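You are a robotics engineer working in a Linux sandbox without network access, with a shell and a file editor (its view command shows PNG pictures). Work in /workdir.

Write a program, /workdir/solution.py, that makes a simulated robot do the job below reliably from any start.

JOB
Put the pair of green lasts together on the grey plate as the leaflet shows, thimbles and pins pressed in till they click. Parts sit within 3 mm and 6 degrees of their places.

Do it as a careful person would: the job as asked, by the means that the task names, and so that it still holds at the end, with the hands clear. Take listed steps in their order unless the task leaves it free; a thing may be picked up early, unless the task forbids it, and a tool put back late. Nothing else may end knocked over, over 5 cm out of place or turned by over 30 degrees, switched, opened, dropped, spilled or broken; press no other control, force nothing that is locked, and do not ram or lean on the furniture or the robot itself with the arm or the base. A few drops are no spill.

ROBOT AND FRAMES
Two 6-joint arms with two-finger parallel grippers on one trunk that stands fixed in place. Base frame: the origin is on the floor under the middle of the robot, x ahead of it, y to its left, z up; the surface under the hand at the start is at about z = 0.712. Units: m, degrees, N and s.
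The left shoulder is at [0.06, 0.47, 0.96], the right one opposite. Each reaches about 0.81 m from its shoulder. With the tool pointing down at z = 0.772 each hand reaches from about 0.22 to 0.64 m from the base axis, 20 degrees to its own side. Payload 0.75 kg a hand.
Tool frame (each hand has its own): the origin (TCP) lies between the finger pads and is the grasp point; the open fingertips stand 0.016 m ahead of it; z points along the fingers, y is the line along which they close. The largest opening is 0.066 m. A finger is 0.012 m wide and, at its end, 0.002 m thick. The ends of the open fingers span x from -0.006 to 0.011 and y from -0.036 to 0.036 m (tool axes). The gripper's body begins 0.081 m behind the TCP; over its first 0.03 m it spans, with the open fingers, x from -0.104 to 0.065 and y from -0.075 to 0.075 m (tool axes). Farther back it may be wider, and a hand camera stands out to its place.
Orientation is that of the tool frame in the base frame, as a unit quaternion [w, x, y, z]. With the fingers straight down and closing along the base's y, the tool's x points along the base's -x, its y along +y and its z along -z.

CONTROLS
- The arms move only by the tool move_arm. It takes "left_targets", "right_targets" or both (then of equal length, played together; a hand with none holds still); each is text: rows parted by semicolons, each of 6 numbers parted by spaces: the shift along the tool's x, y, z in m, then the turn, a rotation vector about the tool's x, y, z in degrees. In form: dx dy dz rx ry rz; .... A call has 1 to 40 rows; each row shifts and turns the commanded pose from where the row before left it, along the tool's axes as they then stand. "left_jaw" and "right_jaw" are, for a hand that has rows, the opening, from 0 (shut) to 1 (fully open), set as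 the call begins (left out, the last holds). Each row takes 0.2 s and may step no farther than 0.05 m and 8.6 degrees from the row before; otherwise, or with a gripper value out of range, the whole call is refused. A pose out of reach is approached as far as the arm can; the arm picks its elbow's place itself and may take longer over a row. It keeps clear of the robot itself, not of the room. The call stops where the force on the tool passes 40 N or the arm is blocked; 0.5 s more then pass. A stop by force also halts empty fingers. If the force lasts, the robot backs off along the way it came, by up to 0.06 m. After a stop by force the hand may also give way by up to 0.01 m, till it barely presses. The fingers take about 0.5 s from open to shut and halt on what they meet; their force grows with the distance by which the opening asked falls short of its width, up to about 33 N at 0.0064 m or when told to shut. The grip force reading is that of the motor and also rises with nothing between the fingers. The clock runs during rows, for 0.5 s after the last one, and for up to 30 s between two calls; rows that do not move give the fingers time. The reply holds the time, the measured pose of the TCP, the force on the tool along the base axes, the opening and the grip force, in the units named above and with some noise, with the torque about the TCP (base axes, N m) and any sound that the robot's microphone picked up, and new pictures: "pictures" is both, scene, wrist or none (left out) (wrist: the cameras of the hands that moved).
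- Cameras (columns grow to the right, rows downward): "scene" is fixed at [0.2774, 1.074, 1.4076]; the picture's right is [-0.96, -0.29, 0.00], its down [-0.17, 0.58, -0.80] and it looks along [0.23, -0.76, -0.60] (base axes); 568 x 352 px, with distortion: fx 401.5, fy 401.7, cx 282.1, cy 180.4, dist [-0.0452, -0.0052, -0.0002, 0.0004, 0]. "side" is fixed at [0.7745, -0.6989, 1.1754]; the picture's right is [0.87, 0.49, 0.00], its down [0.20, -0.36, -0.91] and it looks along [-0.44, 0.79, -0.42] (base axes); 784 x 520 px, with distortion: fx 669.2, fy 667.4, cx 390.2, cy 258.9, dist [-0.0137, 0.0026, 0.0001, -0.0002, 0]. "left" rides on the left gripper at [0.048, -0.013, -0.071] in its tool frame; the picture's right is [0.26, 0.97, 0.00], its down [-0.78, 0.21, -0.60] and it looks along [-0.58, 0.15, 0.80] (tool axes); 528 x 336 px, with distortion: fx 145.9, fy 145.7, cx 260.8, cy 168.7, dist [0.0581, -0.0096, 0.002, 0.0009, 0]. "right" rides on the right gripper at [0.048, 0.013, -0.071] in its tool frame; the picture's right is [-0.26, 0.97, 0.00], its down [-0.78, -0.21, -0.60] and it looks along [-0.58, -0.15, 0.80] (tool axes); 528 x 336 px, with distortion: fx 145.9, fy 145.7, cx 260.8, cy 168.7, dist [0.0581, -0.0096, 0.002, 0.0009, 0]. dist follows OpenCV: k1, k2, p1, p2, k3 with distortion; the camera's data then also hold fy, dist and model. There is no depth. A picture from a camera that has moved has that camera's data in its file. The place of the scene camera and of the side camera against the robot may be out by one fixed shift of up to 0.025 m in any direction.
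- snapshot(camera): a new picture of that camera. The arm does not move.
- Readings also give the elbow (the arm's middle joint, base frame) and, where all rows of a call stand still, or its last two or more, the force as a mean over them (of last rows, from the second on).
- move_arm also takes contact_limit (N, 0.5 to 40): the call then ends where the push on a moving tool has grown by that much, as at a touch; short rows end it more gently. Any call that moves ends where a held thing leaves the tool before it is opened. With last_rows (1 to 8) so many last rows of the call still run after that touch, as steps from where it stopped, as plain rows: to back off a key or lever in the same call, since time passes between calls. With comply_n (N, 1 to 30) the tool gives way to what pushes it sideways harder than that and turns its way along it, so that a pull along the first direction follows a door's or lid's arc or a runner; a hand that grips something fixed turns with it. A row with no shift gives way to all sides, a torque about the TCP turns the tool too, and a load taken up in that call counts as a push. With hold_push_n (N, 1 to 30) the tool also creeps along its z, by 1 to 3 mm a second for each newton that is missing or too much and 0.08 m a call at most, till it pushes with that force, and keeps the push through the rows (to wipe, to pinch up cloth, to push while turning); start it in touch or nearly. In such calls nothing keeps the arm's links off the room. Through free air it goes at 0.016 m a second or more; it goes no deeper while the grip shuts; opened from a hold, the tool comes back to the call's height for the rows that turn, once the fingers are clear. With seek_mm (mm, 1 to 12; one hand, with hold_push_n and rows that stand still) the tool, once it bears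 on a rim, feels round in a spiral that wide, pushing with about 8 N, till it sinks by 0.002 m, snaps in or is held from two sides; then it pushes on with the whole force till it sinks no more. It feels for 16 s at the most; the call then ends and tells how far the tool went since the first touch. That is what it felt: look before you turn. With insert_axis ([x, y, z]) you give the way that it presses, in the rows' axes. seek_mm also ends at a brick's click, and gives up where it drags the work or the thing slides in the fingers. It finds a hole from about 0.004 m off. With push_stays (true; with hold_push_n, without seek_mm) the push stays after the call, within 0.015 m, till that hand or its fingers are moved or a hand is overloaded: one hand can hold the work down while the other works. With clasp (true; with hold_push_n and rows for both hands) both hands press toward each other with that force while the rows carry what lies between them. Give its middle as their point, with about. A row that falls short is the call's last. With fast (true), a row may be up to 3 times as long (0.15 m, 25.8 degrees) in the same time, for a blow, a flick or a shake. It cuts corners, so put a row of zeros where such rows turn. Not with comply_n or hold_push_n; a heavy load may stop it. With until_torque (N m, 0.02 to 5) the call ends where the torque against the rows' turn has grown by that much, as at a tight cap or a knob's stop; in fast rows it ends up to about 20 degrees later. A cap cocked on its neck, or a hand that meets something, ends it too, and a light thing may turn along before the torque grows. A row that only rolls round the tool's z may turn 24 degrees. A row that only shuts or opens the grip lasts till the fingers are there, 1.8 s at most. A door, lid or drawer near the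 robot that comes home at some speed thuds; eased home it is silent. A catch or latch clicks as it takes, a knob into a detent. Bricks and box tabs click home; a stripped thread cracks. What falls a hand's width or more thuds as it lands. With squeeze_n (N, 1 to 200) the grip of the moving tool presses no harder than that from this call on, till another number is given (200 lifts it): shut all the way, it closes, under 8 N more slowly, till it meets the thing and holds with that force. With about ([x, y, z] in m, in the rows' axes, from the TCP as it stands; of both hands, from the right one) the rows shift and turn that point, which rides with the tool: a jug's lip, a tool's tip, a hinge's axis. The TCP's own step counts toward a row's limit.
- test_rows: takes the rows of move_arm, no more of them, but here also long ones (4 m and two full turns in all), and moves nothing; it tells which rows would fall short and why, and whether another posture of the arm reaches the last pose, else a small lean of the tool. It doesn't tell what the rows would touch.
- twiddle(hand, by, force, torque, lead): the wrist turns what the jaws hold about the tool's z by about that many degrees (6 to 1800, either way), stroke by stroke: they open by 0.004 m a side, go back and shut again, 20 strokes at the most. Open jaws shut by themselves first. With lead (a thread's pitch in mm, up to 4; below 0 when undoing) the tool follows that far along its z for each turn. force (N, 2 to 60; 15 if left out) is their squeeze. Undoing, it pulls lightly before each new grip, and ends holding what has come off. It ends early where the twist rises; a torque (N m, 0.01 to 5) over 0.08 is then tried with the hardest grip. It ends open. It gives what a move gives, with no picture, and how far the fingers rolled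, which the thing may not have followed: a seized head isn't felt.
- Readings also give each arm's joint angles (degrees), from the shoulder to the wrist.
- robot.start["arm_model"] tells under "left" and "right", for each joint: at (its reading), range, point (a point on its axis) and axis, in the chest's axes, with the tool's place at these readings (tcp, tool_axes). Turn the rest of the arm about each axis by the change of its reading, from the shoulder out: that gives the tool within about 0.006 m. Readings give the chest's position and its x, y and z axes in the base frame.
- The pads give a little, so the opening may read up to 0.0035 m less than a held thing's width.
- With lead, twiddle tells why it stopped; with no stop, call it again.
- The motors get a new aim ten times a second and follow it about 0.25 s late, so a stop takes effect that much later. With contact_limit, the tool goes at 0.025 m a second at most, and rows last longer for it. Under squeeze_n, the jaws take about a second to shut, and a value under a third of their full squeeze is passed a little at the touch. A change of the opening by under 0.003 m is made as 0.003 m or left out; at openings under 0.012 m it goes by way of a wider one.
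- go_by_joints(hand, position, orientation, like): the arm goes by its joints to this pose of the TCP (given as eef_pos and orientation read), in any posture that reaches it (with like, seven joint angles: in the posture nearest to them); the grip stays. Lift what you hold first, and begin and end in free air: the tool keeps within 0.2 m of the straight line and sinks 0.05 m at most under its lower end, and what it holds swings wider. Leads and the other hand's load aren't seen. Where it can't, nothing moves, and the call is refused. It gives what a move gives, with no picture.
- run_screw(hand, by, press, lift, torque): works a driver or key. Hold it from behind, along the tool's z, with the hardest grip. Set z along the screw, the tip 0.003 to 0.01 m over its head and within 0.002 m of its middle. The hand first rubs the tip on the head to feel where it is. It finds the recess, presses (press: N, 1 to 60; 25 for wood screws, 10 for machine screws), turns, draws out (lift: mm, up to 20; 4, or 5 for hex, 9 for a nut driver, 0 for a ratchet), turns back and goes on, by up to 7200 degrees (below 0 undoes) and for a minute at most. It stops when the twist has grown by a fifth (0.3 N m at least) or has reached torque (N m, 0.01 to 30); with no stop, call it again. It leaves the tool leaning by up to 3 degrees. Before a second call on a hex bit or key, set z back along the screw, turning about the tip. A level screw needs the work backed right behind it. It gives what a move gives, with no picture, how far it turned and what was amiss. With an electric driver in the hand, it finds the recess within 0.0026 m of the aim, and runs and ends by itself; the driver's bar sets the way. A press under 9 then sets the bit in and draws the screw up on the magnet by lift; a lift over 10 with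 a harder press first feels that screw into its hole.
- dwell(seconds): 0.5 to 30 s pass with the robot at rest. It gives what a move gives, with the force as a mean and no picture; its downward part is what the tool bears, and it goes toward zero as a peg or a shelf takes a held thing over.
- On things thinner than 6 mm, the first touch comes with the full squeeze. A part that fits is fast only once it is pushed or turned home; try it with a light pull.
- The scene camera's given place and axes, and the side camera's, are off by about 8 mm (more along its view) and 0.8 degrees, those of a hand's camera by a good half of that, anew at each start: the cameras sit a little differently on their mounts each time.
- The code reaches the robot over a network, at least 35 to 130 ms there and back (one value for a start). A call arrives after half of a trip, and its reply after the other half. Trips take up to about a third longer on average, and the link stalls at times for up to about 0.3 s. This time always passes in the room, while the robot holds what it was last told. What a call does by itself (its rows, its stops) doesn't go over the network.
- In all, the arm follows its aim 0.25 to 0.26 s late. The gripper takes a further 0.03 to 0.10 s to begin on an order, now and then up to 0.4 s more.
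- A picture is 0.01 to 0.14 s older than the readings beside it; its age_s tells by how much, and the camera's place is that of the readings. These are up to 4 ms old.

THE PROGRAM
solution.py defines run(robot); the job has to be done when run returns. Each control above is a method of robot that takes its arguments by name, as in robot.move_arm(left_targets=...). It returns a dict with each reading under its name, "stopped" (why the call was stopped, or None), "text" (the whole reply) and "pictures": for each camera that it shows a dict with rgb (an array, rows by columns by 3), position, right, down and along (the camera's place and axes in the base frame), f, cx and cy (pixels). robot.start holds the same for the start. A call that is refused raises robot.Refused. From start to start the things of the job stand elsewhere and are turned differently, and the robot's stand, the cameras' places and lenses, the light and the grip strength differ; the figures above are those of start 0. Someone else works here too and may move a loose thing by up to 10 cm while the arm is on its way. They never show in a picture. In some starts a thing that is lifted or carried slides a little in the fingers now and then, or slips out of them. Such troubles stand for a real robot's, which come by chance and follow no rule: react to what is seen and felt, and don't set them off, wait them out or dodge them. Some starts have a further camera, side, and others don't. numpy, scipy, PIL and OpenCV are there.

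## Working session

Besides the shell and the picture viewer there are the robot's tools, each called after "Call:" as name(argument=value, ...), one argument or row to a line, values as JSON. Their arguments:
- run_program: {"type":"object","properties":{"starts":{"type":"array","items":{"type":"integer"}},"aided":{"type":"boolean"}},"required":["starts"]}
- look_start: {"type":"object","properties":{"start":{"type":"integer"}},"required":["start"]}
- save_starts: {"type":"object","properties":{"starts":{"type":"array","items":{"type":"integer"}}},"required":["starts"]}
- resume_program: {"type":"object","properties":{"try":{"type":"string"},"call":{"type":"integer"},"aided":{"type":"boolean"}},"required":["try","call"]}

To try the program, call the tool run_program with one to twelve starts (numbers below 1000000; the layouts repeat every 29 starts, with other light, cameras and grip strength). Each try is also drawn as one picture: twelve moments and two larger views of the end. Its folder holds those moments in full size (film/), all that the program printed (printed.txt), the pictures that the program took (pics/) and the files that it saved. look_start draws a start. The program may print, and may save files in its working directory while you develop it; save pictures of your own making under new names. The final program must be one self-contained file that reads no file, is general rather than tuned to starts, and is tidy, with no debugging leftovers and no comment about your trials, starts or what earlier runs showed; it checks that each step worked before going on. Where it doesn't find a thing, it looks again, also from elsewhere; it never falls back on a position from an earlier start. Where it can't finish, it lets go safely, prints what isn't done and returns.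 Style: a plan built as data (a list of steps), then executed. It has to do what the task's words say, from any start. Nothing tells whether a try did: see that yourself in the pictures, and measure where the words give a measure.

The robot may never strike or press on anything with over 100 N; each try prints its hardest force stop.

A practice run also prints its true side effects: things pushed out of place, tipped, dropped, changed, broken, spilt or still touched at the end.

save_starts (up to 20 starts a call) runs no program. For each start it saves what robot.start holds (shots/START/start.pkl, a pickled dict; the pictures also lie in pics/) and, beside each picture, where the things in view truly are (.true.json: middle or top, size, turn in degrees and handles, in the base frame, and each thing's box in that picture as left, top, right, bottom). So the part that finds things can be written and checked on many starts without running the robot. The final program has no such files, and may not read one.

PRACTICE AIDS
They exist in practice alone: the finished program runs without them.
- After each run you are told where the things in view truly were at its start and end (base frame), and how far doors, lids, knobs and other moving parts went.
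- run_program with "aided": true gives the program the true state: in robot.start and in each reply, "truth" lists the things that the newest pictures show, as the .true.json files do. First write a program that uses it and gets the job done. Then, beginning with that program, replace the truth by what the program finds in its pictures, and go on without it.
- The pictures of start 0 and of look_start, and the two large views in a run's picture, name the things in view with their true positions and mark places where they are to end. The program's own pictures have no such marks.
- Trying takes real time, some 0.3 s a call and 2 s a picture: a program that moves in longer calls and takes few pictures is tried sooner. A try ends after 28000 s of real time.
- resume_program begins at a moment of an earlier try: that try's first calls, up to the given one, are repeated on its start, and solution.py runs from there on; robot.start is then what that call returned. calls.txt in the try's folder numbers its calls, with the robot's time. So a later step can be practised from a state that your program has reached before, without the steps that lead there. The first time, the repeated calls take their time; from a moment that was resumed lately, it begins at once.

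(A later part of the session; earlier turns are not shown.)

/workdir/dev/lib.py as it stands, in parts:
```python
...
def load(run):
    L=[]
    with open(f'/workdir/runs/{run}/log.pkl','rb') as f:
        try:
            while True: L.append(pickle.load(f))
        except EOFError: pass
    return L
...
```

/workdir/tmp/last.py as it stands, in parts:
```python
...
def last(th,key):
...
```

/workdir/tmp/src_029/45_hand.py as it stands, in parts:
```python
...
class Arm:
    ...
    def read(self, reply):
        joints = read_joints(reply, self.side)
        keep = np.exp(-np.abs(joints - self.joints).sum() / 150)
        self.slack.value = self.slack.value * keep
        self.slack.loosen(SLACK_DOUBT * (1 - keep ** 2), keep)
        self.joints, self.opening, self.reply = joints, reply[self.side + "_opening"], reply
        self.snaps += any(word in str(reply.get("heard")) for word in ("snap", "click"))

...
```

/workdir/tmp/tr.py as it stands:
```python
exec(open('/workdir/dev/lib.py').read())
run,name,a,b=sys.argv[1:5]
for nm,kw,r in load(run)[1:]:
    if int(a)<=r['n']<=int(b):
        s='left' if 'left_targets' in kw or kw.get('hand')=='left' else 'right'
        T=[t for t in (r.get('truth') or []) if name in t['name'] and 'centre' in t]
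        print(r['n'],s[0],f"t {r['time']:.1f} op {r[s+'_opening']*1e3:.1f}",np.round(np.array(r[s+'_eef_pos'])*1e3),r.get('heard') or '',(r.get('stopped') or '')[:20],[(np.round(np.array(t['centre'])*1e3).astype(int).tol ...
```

```bash
cd /workdir; cat src/30_vision.py src/35_belief.py
```

```text
# ---------------------------------------------------------------- fitting meshes to pictures

class View:
    """A picture with the pose of its camera and a mask of the pixels that show the scene.

    Its `screens` are triangles that may hide what is looked for. Its `greenery` are those of green things,
    against which other green things have no outline.
    """

    def __init__(self, picture, camera, balance=1.0):
        self.rgb = (picture["rgb"] * balance).astype(np.float32)
        self.camera = camera
        self.focus = np.array([picture["f"], picture.get("fy", picture["f"])])
        self.centre = np.array([picture["cx"], picture["cy"]])
        self.bend = picture.get("dist", [0] * 5)[:4]
        self.free = np.zeros(self.rgb.shape[:2], np.uint8)
        self.free[3:-3, 3:-3] = 1
        self.slopes, self.screens, self.greenery = {}, [], []

    def pixels(self, points):
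        local = (points - self.camera[:3, 3]) @ self.camera[:3, :3]
        xy = np.clip(local[..., :2] / np.maximum(local[..., 2:], 1e-3), -3, 3)
        x, y = xy[..., 0], xy[..., 1]
        r = np.minimum(x * x + y * y, 5)
        k1, k2, p1, p2 = self.bend
        k = 1 + r * (k1 + k2 * r)
        bent = np.stack([x * k + 2 * p1 * x * y + p2 * (r + 2 * x * x), y * k + 2 * p2 * x * y + p1 * (r + 2 * y * y)], -1)
        return bent * self.focus + self.centre

    def sample(self, image, pixels, how=cv2.INTER_LINEAR):
        """Values of an image of this view's size at a two-dimensional array of pixels."""
        return cv2.remap(image, pixels.astype(np.float32), None, how)

    def shows(self, points):
        return self.sample(self.free, self.pixels(points)[None], cv2.INTER_NEAREST)[0] > 0

    def without(self, shapes):
        """A copy in which the given sets of points are masked out."""
        view = copy.copy(self)
        view.free, view.slopes = self.free.copy(), {}
        for points in shapes:
            if carry(inverse(self.camera), points)[:, 2].min() > 0.01:
                cv2.fillConvexPoly(view.free, cv2.convexHull(self.pixels(points).round().astype(np.int32)), 0)
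        return view

    def slope(self, cue, blur):
        if (cue, blur) not in self.slopes:
            self.slopes[cue, blur] = squashed_slope(self.rgb, cue, blur, 0.12) * self.free[..., None]
        return self.slopes[cue, blur]


def squashed_slope(rgb, cue, blur, faint):
    """Gradient of a cue, squashed so that all edges beyond a faint one count much alike."""
    smooth = cv2.GaussianBlur(rgb, (0, 0), blur)
    light = smooth.mean(2) + 25
    value = smooth @ CUE_COLOURS[cue] / light if cue > 1 else -np.log(light)
    slope = np.dstack([cv2.Sobel(value, -1, 1, 0), cv2.Sobel(value, -1, 0, 1)]) * (blur * 0.3)
    return slope / np.sqrt((slope ** 2).sum(2, keepdims=True) + faint ** 2)


def hidden(view, points, triangles):
    """Which points lie behind one of the triangles."""
    points, triangles = carry(inverse(view.camera), points), carry(inverse(view.camera), triangles)
    triangles = triangles[(triangles[..., 2] > 0.004).all(1)]
    p, t = points[:, :2] / points[:, 2:], triangles[..., :2] / triangles[..., 2:]
    low, high = t.min(1), t.max(1)
    i, j = np.nonzero((p[:, :1] >= low[:, 0]) & (p[:, :1] <= high[:, 0]) & (p[:, 1:] >= low[:, 1]) & (p[:, 1:] <= high[:, 1]))
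    d = t[j] - p[i, None]
    share = d[:, [1, 2, 0], 0] * d[:, [2, 0, 1], 1] - d[:, [1, 2, 0], 1] * d[:, [2, 0, 1], 0]
    share /= share.sum(1, keepdims=True) + 1e-18
    nearness = (share / triangles[j, :, 2]).sum(1)
    out = np.zeros(len(points), bool)
    out[i[(share >= 0).all(1) & (nearness * (points[i, 2] - 1.2 * MM) > 1)]] = True
    return out


class Outline:
    """Points along the visible edges of a mesh, with their outward directions in the picture."""

    def __init__(self, view, mesh, frame):
        eye = view.camera[:3, 3]
        facing = (mesh.normals * unit(carry(inverse(frame), eye) - mesh.middles)).sum(1) > np.where(mesh.solid, 0, 0.2)
        edges = mesh.edges[facing[mesh.edges[:, 2]] != facing[mesh.edges[:, 3]]]
        corners = carry(frame, mesh.points)
        ends = view.pixels(corners[edges[:, :2]])
        run = np.r_[0, np.cumsum(np.minimum(np.linalg.norm(ends[:, 1] - ends[:, 0], axis=1), 500) / 2.2)]
        at = np.arange(0.5, max(run[-1], 0.6))
        edge = np.clip(np.searchsorted(run, at) - 1, 0, len(edges) - 1)
        share, edges = ((at - run[edge]) / (np.diff(run)[edge] + 1e-9))[:, None], edges[edge]
        a, b = corners[edges[:, 0]], corners[edges[:, 1]]
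        points = a + (b - a) * share
        inward = carry(frame, mesh.middles[np.where(facing[edges[:, 2]], edges[:, 2], edges[:, 3])]) - points
        out = unit(np.cross(points - eye, b - a))
        out *= -np.sign((out * inward).sum(1, keepdims=True))
        seen = view.shows(points) & ((points - eye) @ view.camera[:3, 2] > 0.015)
        screens = np.concatenate([corners[mesh.triangles], *view.screens])
        seen[seen] = ~hidden(view, (points + out * 0.4 * MM)[seen], screens)
        green = seen & (edges[:, 4] == list(CUES).index("green"))
        if view.greenery and green.any():
            seen[green] = ~hidden(view, eye + 10 * (points + out * MM - eye)[green], np.concatenate(view.greenery))
        self.edges, self.share, self.points, self.cues = edges[seen], share[seen], points[seen], edges[seen, 4]
        self.pixels = view.pixels(self.points)
        self.flow = (view.pixels(self.points[:, None] + 1e-5 * np.eye(3)) - self.pixels[:, None]) / 1e-5
        along = np.einsum("nij,ni->nj", self.flow, (b - a)[seen])
        across = unit(along[:, ::-1] * [1, -1])
        self.across = across * np.sign(np.einsum("nij,ni,nj->n", self.flow, out[seen], across))[:, None]
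        arms = self.points - frame[:3, 3]
        self.flow = np.concatenate([self.flow, np.cross(arms[..., None], self.flow, axis=1)], 1)
        self.rates = np.einsum("nij,nj->ni", self.flow, self.across)

    def peaks(self, view, reach):
        """Offsets and strengths of the colour steps within `reach` pixels across each point."""
        offsets = np.arange(-reach - 1.5, reach + 1.51, 0.5)
        lines = self.pixels[:, None] + offsets[:, None] * self.across[:, None]
        along = (self.across[:, ::-1] * [1, -1])[:, None]
        s = sum(view.sample(view.rgb, lines + k * along, cv2.INTER_CUBIC) for k in (-0.9, 0, 0.9)) / 3
        step = (s[:, :-6] + 2 * s[:, 1:-5] + s[:, 2:-4] - s[:, 4:-2] - 2 * s[:, 5:-1] - s[:, 6:]) / 4
        e = np.where(self.cues[:, None] == 0, np.sqrt((step ** 2).mean(2)), (step * CUE_COLOURS[self.cues][:, None]).sum(2))
        before, here, after = e[:, :-2], e[:, 1:-1], e[:, 2:]
        contrast = here / (s[:, 4:-4].mean(2) + 25) * view.sample(view.free, lines[:, 4:-4], cv2.INTER_NEAREST)
        peak = (here >= before) & (here > after) & (contrast > 0.02)
        place = offsets[4:-4] + 0.25 * (before - after) / np.where(peak, before - 2 * here + after, -1) * peak
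        contrast = contrast * peak
        return place, contrast ** 2 / (contrast ** 2 + 0.07 ** 2) * np.sqrt(contrast / (contrast.max(1, keepdims=True) + 1e-9))


def match(place, strength, expected, blur):
    """For each outline point the offset of its likely edge, and the trust in it."""
    weight = strength * np.exp(-0.5 * ((place - expected[:, None]) / blur) ** 2)
    total = weight.sum(1)
    return (weight * place).sum(1) / (total + 1e-9), total / (total + 0.15)


NORMAL_DRAWS = np.random.default_rng(0).standard_normal((1500, 6))


def rough_steps(view, line, doubt, count):
    """The few distinct steps within `doubt` that lay an outline best on the picture's edges."""
    pick = np.unique(np.linspace(0, len(line.cues) - 1, 160).astype(int))
    flow, cues = line.flow[pick], line.cues[pick]
    draws = NORMAL_DRAWS @ np.linalg.cholesky(doubt + 1e-14 * np.eye(6)).T
    moves = np.tensordot(draws, flow, (1, 1))
    blur = float(np.clip(np.round(moves.std(0).mean() / 3), 1, 3))
    score = -0.004 * (NORMAL_DRAWS ** 2).sum(1)
    for cue in np.unique(cues):
        k = cues == cue
        agree = -(view.sample(view.slope(cue, blur), line.pixels[pick][k] + moves[:, k]) * line.across[pick][k]).sum(2)
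        score += (agree if cue else np.abs(agree)).mean(1) * np.sqrt(k.mean())
    steps = []
    for _ in range(count):
        best = score.argmax()
        steps.append(draws[best])
        score[np.linalg.norm(moves - moves[best], axis=2).mean(1) < 1.5 * blur + 1] = -9
    return steps


class Fit:
    """A mesh laid on a picture: its pose, the doubt left in it, and the share of its edges that were found."""

    def __init__(self, view, mesh, guess, doubt, step=np.zeros(6), blurs=(2.5, 1.7, 1.2, 0.9, 0.7)):
        prior = np.linalg.inv(doubt)
        self.frame, self.doubt, self.count = guess, doubt, 0
        self.quality = self.weakest = self.worth = self.surprise = 0.0
        for blur in blurs:
            self.line = line = Outline(view, mesh, nudged(guess, step))
            if len(line.cues) < 12:
                return
            place, strength = line.peaks(view, np.ceil(2.5 * blur + 1))
            change = np.zeros(6)
            for _ in range(4):
                offset, trust = match(place, strength, line.rates @ change, blur)
                weighted = line.rates.T * trust * 0.4 / blur ** 2
                self.knowledge = weighted @ line.rates
                change = np.linalg.solve(self.knowledge + prior, weighted @ offset - prior @ step)
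            step = step + change
        self.trust = trust
        self.frame, self.doubt = nudged(guess, step), np.linalg.inv(self.knowledge + prior)
        self.quality, self.count, self.surprise = trust.mean(), len(trust), step @ prior @ step
        counts = np.bincount(line.cues)
        shares = np.bincount(line.cues, trust) / np.maximum(counts, 1)
        self.weakest = shares[counts >= min(12, counts.max())].min()
        self.worth = np.average(shares, weights=np.sqrt(counts)) * self.count / (self.count + 10) - 0.003 * self.surprise

    @property
    def sound(self):
        return self.worth > 0.42 and self.surprise < 30


def best_fit(view, mesh, guess, doubt, hints=()):
    """The best of the fits from a guess, from hints and from the rough matches around the guess."""
    fits = [Fit(view, mesh, guess, doubt, step_to(guess, start)) for start in (guess, *hints)]
    line = Outline(view, mesh, guess)
    if len(line.cues) >= 12:
        wobble = np.sqrt(((line.rates @ doubt) * line.rates).sum(1).mean())
        steps = rough_steps(view, line, doubt, int(np.clip(wobble, 1, 7))) if wobble > 1.2 else []
        fits += [Fit(view, mesh, guess, doubt, step) for step in steps]
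    return max(fits, key=lambda fit: fit.worth)


# ---------------------------------------------------------------- finding things anywhere on the bench

def plan_view(mesh, rest):
    """Points, outward directions and cues of a mesh's outline as seen from straight above."""
    blank = {"rgb": np.zeros((420, 420, 3)), "f": 1500, "cx": 210, "cy": 210}
    line = Outline(View(blank, pose(UP, about("x", 180))), mesh, rest)
    pick = np.unique(np.linspace(0, len(line.cues) - 1, 110).astype(int))
    return line.points[pick], (line.across[pick] * [1, -1]) @ [1, 1j], line.cues[pick]


class Chart:
    """The edges of several pictures, laid out on level planes over a stretch of the bench."""

    def __init__(self, views, low, high, cell):
        self.views, self.low, self.cell, self.layers = views, np.array(low), cell, {}
        self.grid = np.stack(np.meshgrid(*[np.arange(a, b, cell) for a, b in zip(low, high)], indexing="ij"), -1)

    def layer(self, cue, level):
        """Edge directions as complex numbers; their angles are doubled where the cue has no sense."""
        if (cue, level) not in self.layers:
            points = np.dstack([self.grid, np.full(self.grid.shape[:2], TABLE + level)]).astype(np.float32)
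            total, weights = 0, 0
            for view in self.views:
                pixels, ray = view.pixels(points), points - view.camera[:3, 3]
                weight = cv2.erode(view.sample(view.free, pixels, cv2.INTER_NEAREST), np.ones((5, 5))) * -unit(ray)[..., 2] ** 3
                slope = squashed_slope(view.sample(view.rgb, pixels), cue, 1.0, 0.04).view(np.complex64)[..., 0]
                slope = 1j * slope.conj()
                total, weights = total + weight * (slope if cue else slope ** 2), weights + weight
            self.layers[cue, level] = (total / np.maximum(weights, 0.15)).astype(np.complex64)
        return self.layers[cue, level]

    def candidates(self, mesh, rest, count, apart=22 * MM):
        """The poses at which the outline of a resting mesh best agrees with the edges, with few edges around it."""
        points, outward, cues = plan_view(mesh, rest)
        spots = points[:, :2] @ [1, 1j] / self.cell
        border = int(np.abs(spots).max()) + 2
        keys = [(cue, round(z / (3 * self.cell)) * 3 * self.cell) for cue, z in zip(cues, points[:, 2])]
        layers = {key: np.pad(self.layer(*key), border) for key in set(keys)}
        weights = np.bincount(cues)[cues] ** -0.5
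        yaws = np.linspace(0, 360, int(2.5 * border), endpoint=False)
        rows, columns = self.grid.shape[:2]
        best, best_yaw = np.full((rows, columns), -9.0), np.zeros((rows, columns))
        for yaw in yaws:
            spin, score = np.exp(1j * yaw * DEG), np.zeros((rows, columns), np.complex64)
            for spot, out, key, weight in zip(spots * spin, outward * spin, keys, weights / weights.sum()):
                i, j = border + round(spot.real), border + round(spot.imag)
                score += layers[key][i:i + rows, j:j + columns] * np.complex64(weight * (-out if key[0] else out ** 2).conjugate())
            best_yaw[score.real > best] = yaw
            best = np.maximum(best, score.real)
        ring = np.abs(np.hypot(*np.mgrid[-border - 10:border + 11, -border - 10:border + 11]) - border - 5) < 4
        best -= 0.5 * cv2.filter2D(np.abs(self.layer(0, 0.0)), -1, ring / ring.sum())
        found = []
        for _ in range(count):
            i, j = np.unravel_index(best.argmax(), best.shape)
            found.append((float(best[i, j]), flat(*self.grid[i, j], best_yaw[i, j]) @ rest))
            best[np.linalg.norm(self.grid - self.grid[i, j], axis=2) < apart] = -9
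        return found


# ---------------------------------------------------------------- what is believed, and how firmly

class Belief:
    """The joint doubt of all estimates, kept as in an extended Kalman filter."""

    def __init__(self):
        self.estimates, self.doubt = [], np.zeros((0, 0))

    def rates(self, terms):
        """One matrix from pairs of an estimate and its effect on what is observed."""
        out = np.zeros((6, len(self.doubt)))
        for estimate, effect in terms:
            out[:, estimate.slot] += effect
        return out

    def learn(self, rates, before, step, after):
        """Takes in an observation that moved by `step` while its doubt shrank from `before` to `after`."""
        gain = self.doubt @ rates.T @ np.linalg.inv(before)
        self.doubt = self.doubt - gain @ (before - after) @ gain.T
        self.doubt = (self.doubt + self.doubt.T) / 2
        for estimate in self.estimates:
            change = gain[estimate.slot] @ step
            estimate.value = nudged(estimate.value, change) if estimate.value.ndim == 2 else estimate.value + change


class Estimate:
    """Six uncertain numbers: a pose, or one number for each joint."""

    def __init__(self, belief, value, doubt):
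        self.belief, self.slot = belief, slice(len(belief.doubt), len(belief.doubt) + 6)
        belief.estimates.append(self)
        belief.doubt = np.pad(belief.doubt, (0, 6))
        self.reset(value, doubt)

    def reset(self, value, doubt):
        self.value = value
        self.loosen(doubt, 0)

    def loosen(self, doubt, keep=1.0):
        """Adds fresh doubt, keeping only a share of the old."""
        self.belief.doubt[self.slot] *= keep
        self.belief.doubt[:, self.slot] *= keep
        self.belief.doubt[self.slot, self.slot] += doubt

    def observe(self, frame, noise):
        """Takes in that the pose is about the given one."""
        rates = self.belief.rates([(self, np.eye(6))])
        self.belief.learn(rates, self.doubt + noise, step_to(self.value, frame), np.zeros((6, 6)))

    def recast(self, value, terms):
        """Takes a new value whose error is a sum of effects of the present estimates."""
        change = np.eye(len(self.belief.doubt))
        change[self.slot] = self.belief.rates(terms)
        self.belief.doubt, self.value = change @ self.belief.doubt @ change.T, value

    @property
    def doubt(self):
        return self.belief.doubt[self.slot, self.slot]
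```

```bash
cd /workdir; cat > tmp/jumps.py <<'E'
exec(open('/workdir/dev/lib.py').read())
run=sys.argv[1]
L=load(run); last={}
notes=[l for l in open(f'/workdir/runs/{run}/notes.txt') if '==' in l]
def cur(n):
    c=[l for l in notes if int(l[:4])<=n]; nx=[l for l in notes if int(l[:4])>n]
    return (c[-1][:32].strip() if c else '-')+' / '+(nx[0][:32].strip() if nx else '-')
for nm,kw,r in L:
    T=[t for t in (r.get('truth') or []) if 'centre' in t]
    for t in T:
        c=np.array(t['centre']); k=t['name']
        if k in last:
            c0,n0=last[k]
            if np.linalg.norm(c-c0)>0.015 and abs(c[2]-c0[2])<0.003 and min(np.linalg.norm(np.array(r[s+'_eef_pos'])-c) for s in ('left','right'))>0.04:
                print(run,k,n0,r.get('n'),np.round((c-c0)*1e3),'|',cur(n0),'|',cur(r.get('n')))
        last[k]=(c,r.get('n',0))
E
ls runs | grep 029_ | OMP_NUM_THREADS=1 xargs -P2 -n1 python3 tmp/jumps.py 2>&1 | head -50
```

```text
Traceback (most recent call last):
  File "/workdir/tmp/jumps.py", line 15, in <module>
    print(run,k,n0,r.get('n'),np.round((c-c0)*1e3),'|',cur(n0),'|',cur(r.get('n')))
                                                                   ~~~^^^^^^^^^^^^
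  File "/workdir/tmp/jumps.py", line 6, in cur
    c=[l for l in notes if int(l[:4])<=n]; nx=[l for l in notes if int(l[:4])>n]
                           ^^^^^^^^^^^^^
TypeError: '<=' not supported between instances of 'int' and 'NoneType'
Traceback (most recent call last):
  File "/workdir/tmp/jumps.py", line 15, in <module>
    print(run,k,n0,r.get('n'),np.round((c-c0)*1e3),'|',cur(n0),'|',cur(r.get('n')))
                                                                   ~~~^^^^^^^^^^^^
  File "/workdir/tmp/jumps.py", line 6, in cur
    c=[l for l in notes if int(l[:4])<=n]; nx=[l for l in notes if int(l[:4])>n]
                           ^^^^^^^^^^^^^
TypeError: '<=' not supported between instances of 'int' and 'NoneType'
Traceback (most recent call last):
  File "/workdir/tmp/jumps.py", line 15, in <module>
    print(run,k,n0,r.get('n'),np.round((c-c0)*1e3),'|',cur(n0),'|',cur(r.get('n')))
                                                                   ~~~^^^^^^^^^^^^
  File "/workdir/tmp/jumps.py", line 6, in cur
    c=[l for l in notes if int(l[:4])<=n]; nx=[l for l in notes if int(l[:4])>n]
                           ^^^^^^^^^^^^^
TypeError: '<=' not supported between instances of 'int' and 'NoneType'
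Traceback (most recent call last):
  File "/workdir/tmp/jumps.py", line 15, in <module>
    print(run,k,n0,r.get('n'),np.round((c-c0)*1e3),'|',cur(n0),'|',cur(r.get('n')))
                                                                   ~~~^^^^^^^^^^^^
  File "/workdir/tmp/jumps.py", line 6, in cur
    c=[l for l in notes if int(l[:4])<=n]; nx=[l for l in notes if int(l[:4])>n]
                           ^^^^^^^^^^^^^
TypeError: '<=' not supported between instances of 'int' and 'NoneType'
Traceback (most recent call last):
  File "/workdir/tmp/jumps.py", line 15, in <module>
    print(run,k,n0,r.get('n'),np.round((c-c0)*1e3),'|',cur(n0),'|',cur(r.get('n')))
                                                                   ~~~^^^^^^^^^^^^
  File "/workdir/tmp/jumps.py", line 6, in cur
    c=[l for l in notes if int(l[:4])<=n]; nx=[l for l in notes if int(l[:4])>n]
                           ^^^^^^^^^^^^^
TypeError: '<=' not supported between instances of 'int' and 'NoneType'
Traceback (most recent call last):
  File "/workdir/tmp/jumps.py", line 15, in <module>
    print(run,k,n0,r.get('n'),np.round((c-c0)*1e3),'|',cur(n0),'|',cur(r.get('n')))
                                                                   ~~~^^^^^^^^^^^^
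  File "/workdir/tmp/jumps.py", line 6, in cur
    c=[l for l in notes if int(l[:4])<=n]; nx=[l for l in notes if int(l[:4])>n]
                           ^^^^^^^^^^^^^
TypeError: '<=' not supported between instances of 'int' and 'NoneType'
Traceback (most recent call last):
  File "/workdir/tmp/jumps.py", line 15, in <module>
```

```bash
cd /workdir; cat > tmp/jumps.py <<'E'
exec(open('/workdir/dev/lib.py').read())
run=sys.argv[1]
L=load(run); last={}
notes=[l for l in open(f'/workdir/runs/{run}/notes.txt') if '==' in l]
def cur(n):
    c=[l for l in notes if int(l[:4])<=n]
    return (c[-1][:28].strip() if c else '-')
names=[t['name'] for t in L[0][2]['truth']]
if run.endswith('87'): print(names)
for nm,kw,r in L:
    T=[t for t in (r.get('truth') or []) if 'centre' in t]; n=r.get('n',0)
    for t in T:
        c=np.array(t['centre']); k=t['name']; P=last.setdefault(k,[])
        if n<60 and len(P)<2 and all(np.linalg.norm(c-p[0])>0.015 for p in P) and any(w in k for w in ('thimble','brass pin','heel')): P.append((c,n)); continue
        if not P: P.append((c,n)); continue
        i=int(np.argmin([np.linalg.norm(c-p[0]) for p in P])); c0,n0=P[i]
        if np.linalg.norm(c-c0)>0.015 and abs(c[2]-c0[2])<0.003 and c[2]<0.76 and min(np.linalg.norm(np.array(r[s+'_eef_pos'])-c) for s in ('left','right'))>0.04:
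            print(run,k,n0,n,np.round((c-c0)*1e3),'|',cur(n0),'|',cur(n))
        P[i]=(c,n)
E
ls runs | grep 029_ | OMP_NUM_THREADS=1 xargs -P2 -n1 python3 tmp/jumps.py 2>&1 | cut -c1-200 | head -50
```

```text
029_start104 right shoe last 2 3 [ 278. -222.    1.] | - | -
029_start104 right shoe last 22 22 [-278.  222.   -1.] | - | -
029_start104 right shoe last 22 23 [ 278. -222.    1.] | - | -
029_start104 right shoe last 23 23 [-278.  222.   -1.] | - | -
029_start104 right shoe last 24 24 [ 278. -222.    1.] | - | -
029_start104 right shoe last 24 25 [-278.  222.   -1.] | - | -
029_start104 right shoe last 25 25 [ 278. -222.    1.] | - | -
029_start104 right shoe last 25 26 [-278.  222.   -1.] | - | -
029_start104 left shoe last 23 26 [-283.  395.   -1.] | - | -
029_start104 left shoe last 27 32 [ 283. -395.    1.] | - | -
029_start104 right shoe last 79 80 [ 278. -222.    1.] | 63 == left heel plate cost | 63 == left heel plate cost
029_start104 right shoe last 134 135 [-278.  222.   -1.] | 63 == left heel plate cost | 63 == left heel plate cost
029_start104 heel plate 171 172 [ 0. 84. -2.] | 141 == right heel plate cos | 141 == right heel plate cos
029_start104 heel plate 172 173 [-1. 84. -2.] | 141 == right heel plate cos | 141 == right heel plate cos
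029_start104 heel plate 173 174 [-1. 84. -2.] | 141 == right heel plate cos | 141 == right heel plate cos
029_start104 heel plate 174 175 [-1. 84. -2.] | 141 == right heel plate cos | 141 == right heel plate cos
029_start104 heel plate 175 176 [-1. 85. -1.] | 141 == right heel plate cos | 141 == right heel plate cos
029_start104 heel plate 176 176 [  1. -85.   1.] | 141 == right heel plate cos | 141 == right heel plate cos
029_start104 heel plate 176 177 [-1. 85. -1.] | 141 == right heel plate cos | 141 == right heel plate cos
029_start104 heel plate 177 177 [  1. -85.   1.] | 141 == right heel plate cos | 141 == right heel plate cos
029_start104 heel plate 177 178 [-1. 85. -1.] | 141 == right heel plate cos | 141 == right heel plate cos
029_start104 heel plate 178 178 [  1. -85.   1.] | 141 == right heel plate cos | 141 == right heel plate cos
029_start104 heel plate 178 179 [-1. 85. -1.] | 141 == right heel plate cos | 141 == right heel plate cos
029_start104 heel plate 179 179 [  1. -85.   1.] | 141 == right heel plate cos | 141 == right heel plate cos
029_start104 heel plate 179 180 [-1. 85. -1.] | 141 == right heel plate cos | 141 == right heel plate cos
029_start104 heel plate 180 181 [-1. 85. -1.] | 141 == right heel plate cos | 141 == right heel plate cos
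029_start104 heel plate 181 182 [-1. 85. -1.] | 141 == right heel plate cos | 141 == right heel plate cos
029_start104 heel plate 182 183 [-1. 85. -1.] | 141 == right heel plate cos | 141 == right heel plate cos
029_start104 heel plate 183 184 [-1. 85. -1.] | 141 == right heel plate cos | 141 == right heel plate cos
029_start104 heel plate 184 185 [-1. 85. -1.] | 141 == right heel plate cos | 141 == right heel plate cos
029_start104 heel plate 185 186 [-1. 85. -1.] | 141 == right heel plate cos | 141 == right heel plate cos
029_start104 heel plate 186 187 [-1. 85. -1.] | 141 == right heel plate cos | 141 == right heel plate cos
029_start104 heel plate 187 188 [-1. 85. -1.] | 141 == right heel plate cos | 141 == right heel plate cos
029_start104 heel plate 188 189 [-1. 85. -1.] | 141 == right heel plate cos | 141 == right heel plate cos
029_start104 heel plate 189 190 [-1. 85. -1.] | 141 == right heel plate cos | 141 == right heel plate cos
029_start104 heel plate 190 191 [-1. 85. -1.] | 141 == right heel plate cos | 141 == right heel plate cos
029_start104 heel plate 191 192 [-1. 85. -1.] | 141 == right heel plate cos | 141 == right heel plate cos
029_start104 heel plate 192 193 [-1. 85. -1.] | 141 == right heel plate cos | 141 == right heel plate cos
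029_start104 heel plate 193 194 [-2. 68. -2.] | 141 == right heel plate cos | 141 == right heel plate cos
029_start104 heel plate 194 194 [  2. -68.   2.] | 141 == right heel plate cos | 141 == right heel plate cos
029_start104 heel plate 194 195 [-2. 68. -2.] | 141 == right heel plate cos | 141 == right heel plate cos
029_start104 heel plate 195 195 [  2. -68.   2.] | 141 == right heel plate cos | 141 == right heel plate cos
029_start104 heel plate 195 196 [-2. 68. -2.] | 141 == right heel plate cos | 141 == right heel plate cos
029_start104 heel plate 196 196 [  2. -68.   2.] | 141 == right heel plate cos | 141 == right heel plate cos
029_start104 right shoe last 179 196 [ 278. -222.    1.] | 141 == right heel plate cos | 141 == right heel plate cos
029_start104 heel plate 196 197 [-2. 68. -2.] | 141 == right heel plate cos | 141 == right heel plate cos
029_start104 heel plate 197 197 [  2. -68.   2.] | 141 == right heel plate cos | 141 == right heel plate cos
029_start104 heel plate 197 198 [-2. 68. -2.] | 141 == right heel plate cos | 141 == right heel plate cos
029_start104 heel plate 198 198 [  2. -68.   2.] | 141 == right heel plate cos | 141 == right heel plate cos
029_start104 heel plate 198 199 [-2. 68. -2.] | 141 == right heel plate cos | 141 == right heel plate cos
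```

```bash
cd /workdir; for d in runs/029_* runs/020_* runs/018_*; do echo "$(basename $d): $(grep '!!!!' $d/notes.txt | sed 's/!!!! the //' | tr '\n' ';' | cut -c1-230)"; done; cat runs/029_start89/printed.txt | tail -30 | cut -c1-260
```

```text
029_start102: 
029_start104: right heel plate is not seen in its place;
029_start105: left block does not go in;!!!! recovering: the right arm was stopped: stopped in row 1 (right hand): the force on the tool passed its limit at 44 N (the readings are from after the stop); the commanded pose is now the measured one
029_start106: left pin is not where it was;
029_start109: 
029_start113: right body does not lie as it seemed to;right body does not lie as it seemed to;!!!! there is no way to move the left block;!!!! there is no way to move the left block;!!!! there is no way to move the left block;!!!! there is no w
029_start115: 
029_start87: left body is not where it was;
029_start88: left body is not where it was;left pin does not go in;left pin is not in sight;left pin is not in sight;left pin is not in sight;left pin is not in sight;left pin is not in sight;left pin is not in sight;left pin is not in sight;l
029_start89: right body is not seen in its place;right arm was stopped: stopped in row 8 (right hand): the held thing left the tool; the commanded pose is now the measured one;right block is not in sight;right block is not in sight;right block
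029_start91: !!!! there is no way to move the left block;!!!! there is no way to move the left block;!!!! there is no way to move the left block;!!!! there is no way to move the left block;!!!! there is no way to move the left block;!!!! there
029_start99: 
020_start74: 
020_start75: left arm was stopped: stopped in row 4 (left hand): the held thing left the tool; the commanded pose is now the measured one;
020_start76: left thimble does not go in;right arm was stopped: stopped in row 4 (right hand): the held thing left the tool; the commanded pose is now the measured one;left block is not in sight;left block is not in sight;left block is not in 
020_start77: !!!! there is no way to move the right block;!!!! there is no way to move the right block;!!!! there is no way to move the right block;!!!! there is no way to move the right block;!!!! there is no way to move the right block;!!!! 
020_start78: left arm was stopped: stopped in row 3 (left hand): the held thing left the tool; the commanded pose is now the measured one;right heel plate is not where it was;right heel plate is not in sight;right heel plate is not in sight;ri
020_start79: 
020_start80: 
020_start81: 
020_start82: 
020_start83: !!!! there is no way to move the right thimble;!!!! there is no way to move the right thimble;!!!! there is no way to move the right thimble;!!!! there is no way to move the right thimble;!!!! there is no way to move the right thi
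020_start84: fingers have missed the left block;!!!! there is no way to move the left block;!!!! there is no way to move the left block;!!!! there is no way to move the left block;!!!! there is no way to move the left block;!!!! there is no wa
020_start86: left thimble is not where it was;right block has left the fingers;!!!! recovering: the right arm was stopped: stopped in row 4 (right hand): the held thing left the tool; the commanded pose is now the measured one;right arm was st
018_start60: 
To fit the right body: the right body is not seen in its place
To fit the right block: the right arm was stopped: stopped in row 8 (right hand): the held thing left the tool; the commanded pose is now the measured one
To fit the right block: the right block is not in sight
To fit the right block: the right block is not in sight
To fit the right block: the right block is not in sight
To fit the right block: the right block is not in sight
To fit the right block: the right block is not in sight
To fit the right block: the right block is not in sight
To fit the right block: the right block is not in sight
To fit the right block: the right block is not in sight
Not done: fit the right block
Not done: fit the left pin
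Not done: press the left pin
Not done: fit the right pin
Not done: press the right pin
Not done: fit the tie
```

```bash
cd /workdir; cat > tmp/drops.py <<'E'
exec(open('/workdir/dev/lib.py').read())
run=sys.argv[1]
txt=open(f'/workdir/runs/{run}/notes.txt').read()
if 'left the' in txt:
    L=load(run); notes=[l for l in txt.splitlines() if '==' in l]
    for i,(nm,kw,r) in enumerate(L):
        if r.get('stopped') and 'left the' in r['stopped']:
            s='left' if 'left_targets' in kw else 'right'
            j=max(k for k in range(i) if L[k][1].get(s+'_jaw')==0)
            c=[l for l in notes if int(l[:4])<=r['n']]
            print(run,r['n'],c[-1][8:26] if c else '', 'z',[round((L[k][2][s+'_eef_pos'][2]-L[j][2][s+'_eef_pos'][2])*1e3) for k in range(j,i+1)][-7:],'t',[round(L[k][2]['time']-L[j][2]['time'],1) for k in range(j,i+1)][-7:],'xy',round(np.linalg.norm((np.array(r[s+'_eef_pos'])-L[j][2][s+'_eef_pos'])[:2])*1e3), 'DONE' if 'saved 18' in txt else '')
E
ls runs | grep -E "^0(1[3-9]|2)" | OMP_NUM_THREADS=1 xargs -P2 -n1 python3 tmp/drops.py 2>&1 | cut -c1-220 | head -50
```

```text
Traceback (most recent call last):
  File "/workdir/tmp/drops.py", line 3, in <module>
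    txt=open(f'/workdir/runs/{run}/notes.txt').read()
        ~~~~^^^^^^^^^^^^^^^^^^^^^^^^^^^^^^^^^^
FileNotFoundError: [Errno 2] No such file or directory: '/workdir/runs/013_start29/notes.txt'
Traceback (most recent call last):
  File "/workdir/tmp/drops.py", line 3, in <module>
    txt=open(f'/workdir/runs/{run}/notes.txt').read()
        ~~~~^^^^^^^^^^^^^^^^^^^^^^^^^^^^^^^^^^
FileNotFoundError: [Errno 2] No such file or directory: '/workdir/runs/013_start31/notes.txt'
Traceback (most recent call last):
  File "/workdir/tmp/drops.py", line 3, in <module>
    txt=open(f'/workdir/runs/{run}/notes.txt').read()
        ~~~~^^^^^^^^^^^^^^^^^^^^^^^^^^^^^^^^^^
FileNotFoundError: [Errno 2] No such file or directory: '/workdir/runs/013_start34/notes.txt'
Traceback (most recent call last):
  File "/workdir/tmp/drops.py", line 3, in <module>
    txt=open(f'/workdir/runs/{run}/notes.txt').read()
        ~~~~^^^^^^^^^^^^^^^^^^^^^^^^^^^^^^^^^^
FileNotFoundError: [Errno 2] No such file or directory: '/workdir/runs/013_start32/notes.txt'
Traceback (most recent call last):
  File "/workdir/tmp/drops.py", line 3, in <module>
    txt=open(f'/workdir/runs/{run}/notes.txt').read()
        ~~~~^^^^^^^^^^^^^^^^^^^^^^^^^^^^^^^^^^
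FileNotFoundError: [Errno 2] No such file or directory: '/workdir/runs/013_start36/notes.txt'
Traceback (most recent call last):
  File "/workdir/tmp/drops.py", line 3, in <module>
    txt=open(f'/workdir/runs/{run}/notes.txt').read()
        ~~~~^^^^^^^^^^^^^^^^^^^^^^^^^^^^^^^^^^
FileNotFoundError: [Errno 2] No such file or directory: '/workdir/runs/013_start42/notes.txt'
Traceback (most recent call last):
  File "/workdir/tmp/drops.py", line 3, in <module>
    txt=open(f'/workdir/runs/{run}/notes.txt').read()
        ~~~~^^^^^^^^^^^^^^^^^^^^^^^^^^^^^^^^^^
FileNotFoundError: [Errno 2] No such file or directory: '/workdir/runs/013_start44/notes.txt'
Traceback (most recent call last):
  File "/workdir/tmp/drops.py", line 3, in <module>
    txt=open(f'/workdir/runs/{run}/notes.txt').read()
        ~~~~^^^^^^^^^^^^^^^^^^^^^^^^^^^^^^^^^^
FileNotFoundError: [Errno 2] No such file or directory: '/workdir/runs/013_start47/notes.txt'
Traceback (most recent call last):
  File "/workdir/tmp/drops.py", line 3, in <module>
    txt=open(f'/workdir/runs/{run}/notes.txt').read()
        ~~~~^^^^^^^^^^^^^^^^^^^^^^^^^^^^^^^^^^
FileNotFoundError: [Errno 2] No such file or directory: '/workdir/runs/013_start51/notes.txt'
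Traceback (most recent call last):
  File "/workdir/tmp/drops.py", line 3, in <module>
    txt=open(f'/workdir/runs/{run}/notes.txt').read()
        ~~~~^^^^^^^^^^^^^^^^^^^^^^^^^^^^^^^^^^
FileNotFoundError: [Errno 2] No such file or directory: '/workdir/runs/013_start54/notes.txt'
```

```bash
cd /workdir; ls runs/*/notes.txt | cut -d/ -f2 | OMP_NUM_THREADS=1 xargs -P2 -n1 python3 tmp/drops.py 2>&1 | cut -c1-220 | head -30; ls runs/*/notes.txt | wc -l
```

```text
017_start58 325 left body cost 0.7 z [0, 0, 18, 18, 73] t [0.0, 0.7, 2.8, 3.6, 6.2] xy 1 
017_start60 557 left block cost 0. z [0, 0, 27, 27] t [0.0, 0.7, 2.4, 2.7] xy 4 
017_start60 591 left block cost 0. z [0, 0, 27, 27] t [0.0, 0.8, 2.6, 3.5] xy 4 
017_start60 680 left block cost 0. z [0, 0, 25] t [0.0, 0.7, 3.1] xy 2 
017_start60 727 left block cost 0. z [56, 56, 56, 55, 55, 73, 73] t [17.8, 19.3, 20.1, 22.1, 22.9, 23.9, 24.8] xy 233 
017_start62 387 left block cost 1. z [0, 0, 24] t [0.0, 0.8, 2.7] xy 3 
017_start62 417 left block cost 1. z [0, 0, 26] t [0.0, 0.8, 3.1] xy 5 
017_start62 503 right block cost 0 z [0, 0, 26] t [0.0, 0.7, 3.1] xy 3 
017_start62 549 right block cost 0 z [61, 61, 61, 61, 61, 50, 83] t [21.0, 21.8, 22.7, 23.7, 24.5, 26.7, 28.6] xy 354 
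017_start68 540 left block cost 0. z [64, 64, 64, 64, 64, 64, 78] t [31.9, 32.9, 33.7, 34.5, 35.3, 36.1, 37.9] xy 231 
017_start69 344 left body cost 0.4 z [0, 0, 20] t [0.0, 0.8, 3.4] xy 1 
017_start72 618 left block cost 0. z [0, 0, 20, 20, 87] t [0.0, 0.8, 2.6, 3.4, 6.1] xy 6 
018_start60 673  z [0, 0, 12] t [0.0, 1.1, 2.6] xy 2 
018_start60 787  z [0, 0, 16] t [0.0, 1.2, 3.5] xy 3 
018_start60 876  z [0, 0, 15] t [0.0, 1.2, 2.8] xy 2 
018_start60 892  z [0, 0, 14] t [0.0, 1.2, 3.9] xy 0 
020_start75 161 left heel plate co z [9, 7, 7, 7, 7, 7, 23] t [47.1, 48.2, 49.2, 50.3, 51.2, 52.6, 54.6] xy 118 DONE
020_start76 721 left block cost 0. z [0, 0, 33] t [0.0, 0.7, 3.8] xy 3 
Traceback (most recent call last):
  File "/workdir/tmp/drops.py", line 9, in <module>
    j=max(k for k in range(i) if L[k][1].get(s+'_jaw')==0)
ValueError: max() iterable argument is empty
020_start86 542 right block cost 2 z [63, 63, 63, 63, 63, 53, 80] t [23.2, 24.0, 25.0, 25.8, 26.6, 29.1, 31.1] xy 187 
020_start86 565 right block cost 3 z [0, 0, 24] t [0.0, 0.8, 3.3] xy 2 
029_start104 193 right heel plate c z [11, 8, 7, 7, 7, 7, 5] t [183.4, 184.1, 184.9, 186.2, 186.9, 187.7, 190.7] xy 199 DONE
029_start106 798 right block cost 5 z [0, 0] t [0.0, 2.5] xy 42 DONE
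029_start106 842 right block cost 4 z [0, 8] t [0.0, 1.6] xy 28 DONE
029_start106 882 right block cost 4 z [0, 6] t [0.0, 1.9] xy 25 DONE
029_start106 924 right block cost 3 z [0, 6] t [0.0, 2.3] xy 23 DONE
029_start106 961 right block cost 3 z [0, 6] t [0.0, 1.9] xy 24 DONE
47
```

```bash
cd /workdir; cat > tmp/jumps.py <<'E'
exec(open('/workdir/dev/lib.py').read())
run=sys.argv[1]
try: L=load(run)
except Exception: sys.exit()
seen={}
notes=[l for l in open(f'/workdir/runs/{run}/notes.txt') if '==' in l or 'saved' in l]
def cur(n):
    c=[l for l in notes if '==' in l and int(l[:4])<=n]; s=[l for l in notes if 'saved' in l and int(l.split()[2])<=n]
    return (c[-1][:24].strip() if c else '-')+' ['+(s[-1].strip() if s else '')+']'
for nm,kw,r in L:
    n=r.get('n',0)
    for t in (r.get('truth') or []):
        if 'centre' not in t or not any(w in t['name'] for w in ('last body','instep','pair tie','pin rack','tie rest')): continue
        c=np.array(t['centre']); k=t['name']
        if k in seen:
            c0,n0=seen[k]
            held=min(np.linalg.norm(np.array(r[s+'_eef_pos'])-c) for s in ('left','right'))<0.05
            if np.linalg.norm(c-c0)>0.02 and abs(c[2]-c0[2])<0.003 and not held: print(run,k,n0,n,np.round((c-c0)*1e3),'|',cur(n))
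        seen[k]=(c,n)
E
ls runs/*/notes.txt | cut -d/ -f2 | grep -E "^0(17|20|29)" | OMP_NUM_THREADS=1 xargs -P2 -n1 python3 tmp/jumps.py 2>&1 | cut -c1-160 | head -30
```

```text
017_start63 right instep block 516 517 [38. 50.  0.] | 477 == left block cost [saved 9 514]
017_start66 pin rack 739 740 [22. 12.  0.] | 724 == right pin cost 0 [saved 12 718]
017_start68 left last body 65 66 [-81.   2.   0.] | 61 == left heel plate [saved 0 54]
017_start69 right instep block 522 523 [ 28. -60.   0.] | 466 == left thimble cos [saved 6 520]
017_start72 right last body 353 354 [-65. -16.   0.] | 353 == right body cost [saved 3 347]
020_start84 left instep block 563 564 [-26. -18.   0.] | 554 == left block cost [saved 11 515]
029_start105 right last body 134 135 [-48.  17.   0.] | 63 == left heel plate [saved 3 133]
029_start87 left last body 303 304 [59.  7.  0.] | 303 == left body cost 0 [saved 5 297]
029_start88 left last body 221 222 [-13. -28.   0.] | 221 == left body cost 0 [saved 5 215]
```

```bash
cd /workdir; python3 tmp/tr.py 017_start58 "left last body" 322 328 | cut -c1-170;  python3 tmp/tr.py 017_start69 "left last body" 342 346| cut -c1-170;  python3 tmp/tr.py 017_start72 "left instep" 615 621| cut -c1-170; python3 tmp/tr.py 020_start76 "left instep" 719 724| cut -c1-170; python3 tmp/tr.py 020_start86 "right instep" 563 567| cut -c1-170; grep -n "left the tool" runs/029_start89/notes.txt | cut -c1-80
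```

```text
322 l t 637.2 op 51.9 [447.  58. 754.]   [([455, 62, 756], 0.0, 1)]
323 l t 639.3 op 51.9 [447.  58. 771.]   [([455, 62, 774], 0.0, 1)]
324 l t 640.1 op 51.9 [447.  58. 771.]   [([455, 62, 774], 0.0, 1)]
325 l t 642.7 op 0.0 [445.  58. 826.]  stopped in row 5 (le [([452, 63, 757], 1.0, 1)]
326 l t 644.1 op 20.0 [445.  58. 826.]   [([452, 63, 757], 1.0, 1)]
327 l t 652.8 op 20.0 [ 275.  357. 1005.]   [([452, 63, 757], 1.0, 1)]
328 l t 653.6 op 20.0 [ 271.  360. 1000.]   [([452, 63, 757], 1.0, 1)]
342 l t 831.7 op 52.0 [360. 175. 741.]   [([365, 174, 744], 2.0, 0)]
343 l t 832.5 op 52.0 [360. 175. 741.]   [([365, 174, 744], 2.0, 0)]
344 l t 835.1 op 0.0 [359. 176. 761.]  stopped in row 4 (le [([364, 175, 744], -2.0, 0)]
345 l t 836.5 op 20.0 [360. 175. 762.]   [([364, 175, 744], -2.0, 0)]
346 l t 842.9 op 20.0 [ 267.  351. 1004.]   [([364, 175, 744], -2.0, 0)]
615 l t 1152.4 op 43.4 [286. 164. 731.]   [([282, 182, 728], 94.0, 0)]
616 l t 1154.2 op 43.4 [286. 163. 751.]   [([281, 181, 747], 94.0, 0)]
617 l t 1155.0 op 43.4 [286. 163. 751.]   [([281, 181, 747], 94.0, 0)]
618 l t 1157.7 op 0.0 [291. 160. 818.]  stopped in row 7 (le [([341, 165, 727], 165.0, 0)]
619 l t 1159.2 op 19.9 [291. 160. 818.]   [([341, 165, 727], 165.0, 0)]
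620 l t 1165.2 op 19.9 [ 266.  373. 1003.]   [([341, 165, 727], 165.0, 0)]
621 l t 1166.2 op 19.9 [ 268.  361. 1000.]   [([341, 165, 727], 165.0, 0)]
719 r t 1269.9 op 41.8 [437. -32. 777.]   [([462, -34, 771], 3.0, 0)]
720 r t 1270.6 op 41.8 [437. -32. 777.]   [([462, -34, 771], 3.0, 0)]
721 r t 1273.7 op 0.0 [440. -30. 810.]  stopped in row 4 (ri [([507, 19, 737], -13.0, 22)]
722 r t 1275.2 op 20.0 [439. -30. 810.]   [([507, 19, 737], -13.0, 22)]
723 r t 1283.2 op 20.0 [ 273. -352. 1006.]   [([507, 19, 737], -13.0, 22)]
724 r t 1284.0 op 20.0 [ 271. -360. 1001.]   [([507, 19, 737], -13.0, 22)]
563 r t 1104.1 op 38.0 [494. -31. 783.]   [([521, -25, 784], 1.0, 24)]
564 r t 1104.9 op 38.0 [494. -31. 783.]   [([521, -25, 784], 1.0, 24)]
565 r t 1107.4 op 0.0 [493. -28. 806.]  stopped in row 4 (ri [([531, -20, 771], -11.0, 0)]
566 r t 1108.8 op 20.0 [493. -29. 806.]   [([531, -20, 771], -11.0, 0)]
567 r t 1116.7 op 20.0 [ 270. -356. 1004.]   [([531, -20, 771], -11.0, 0)]
93: 560 ** heard thud stopped stopped in row 8 (right hand): the held thing left
94:!!!! the right arm was stopped: stopped in row 8 (right hand): the held thing
```

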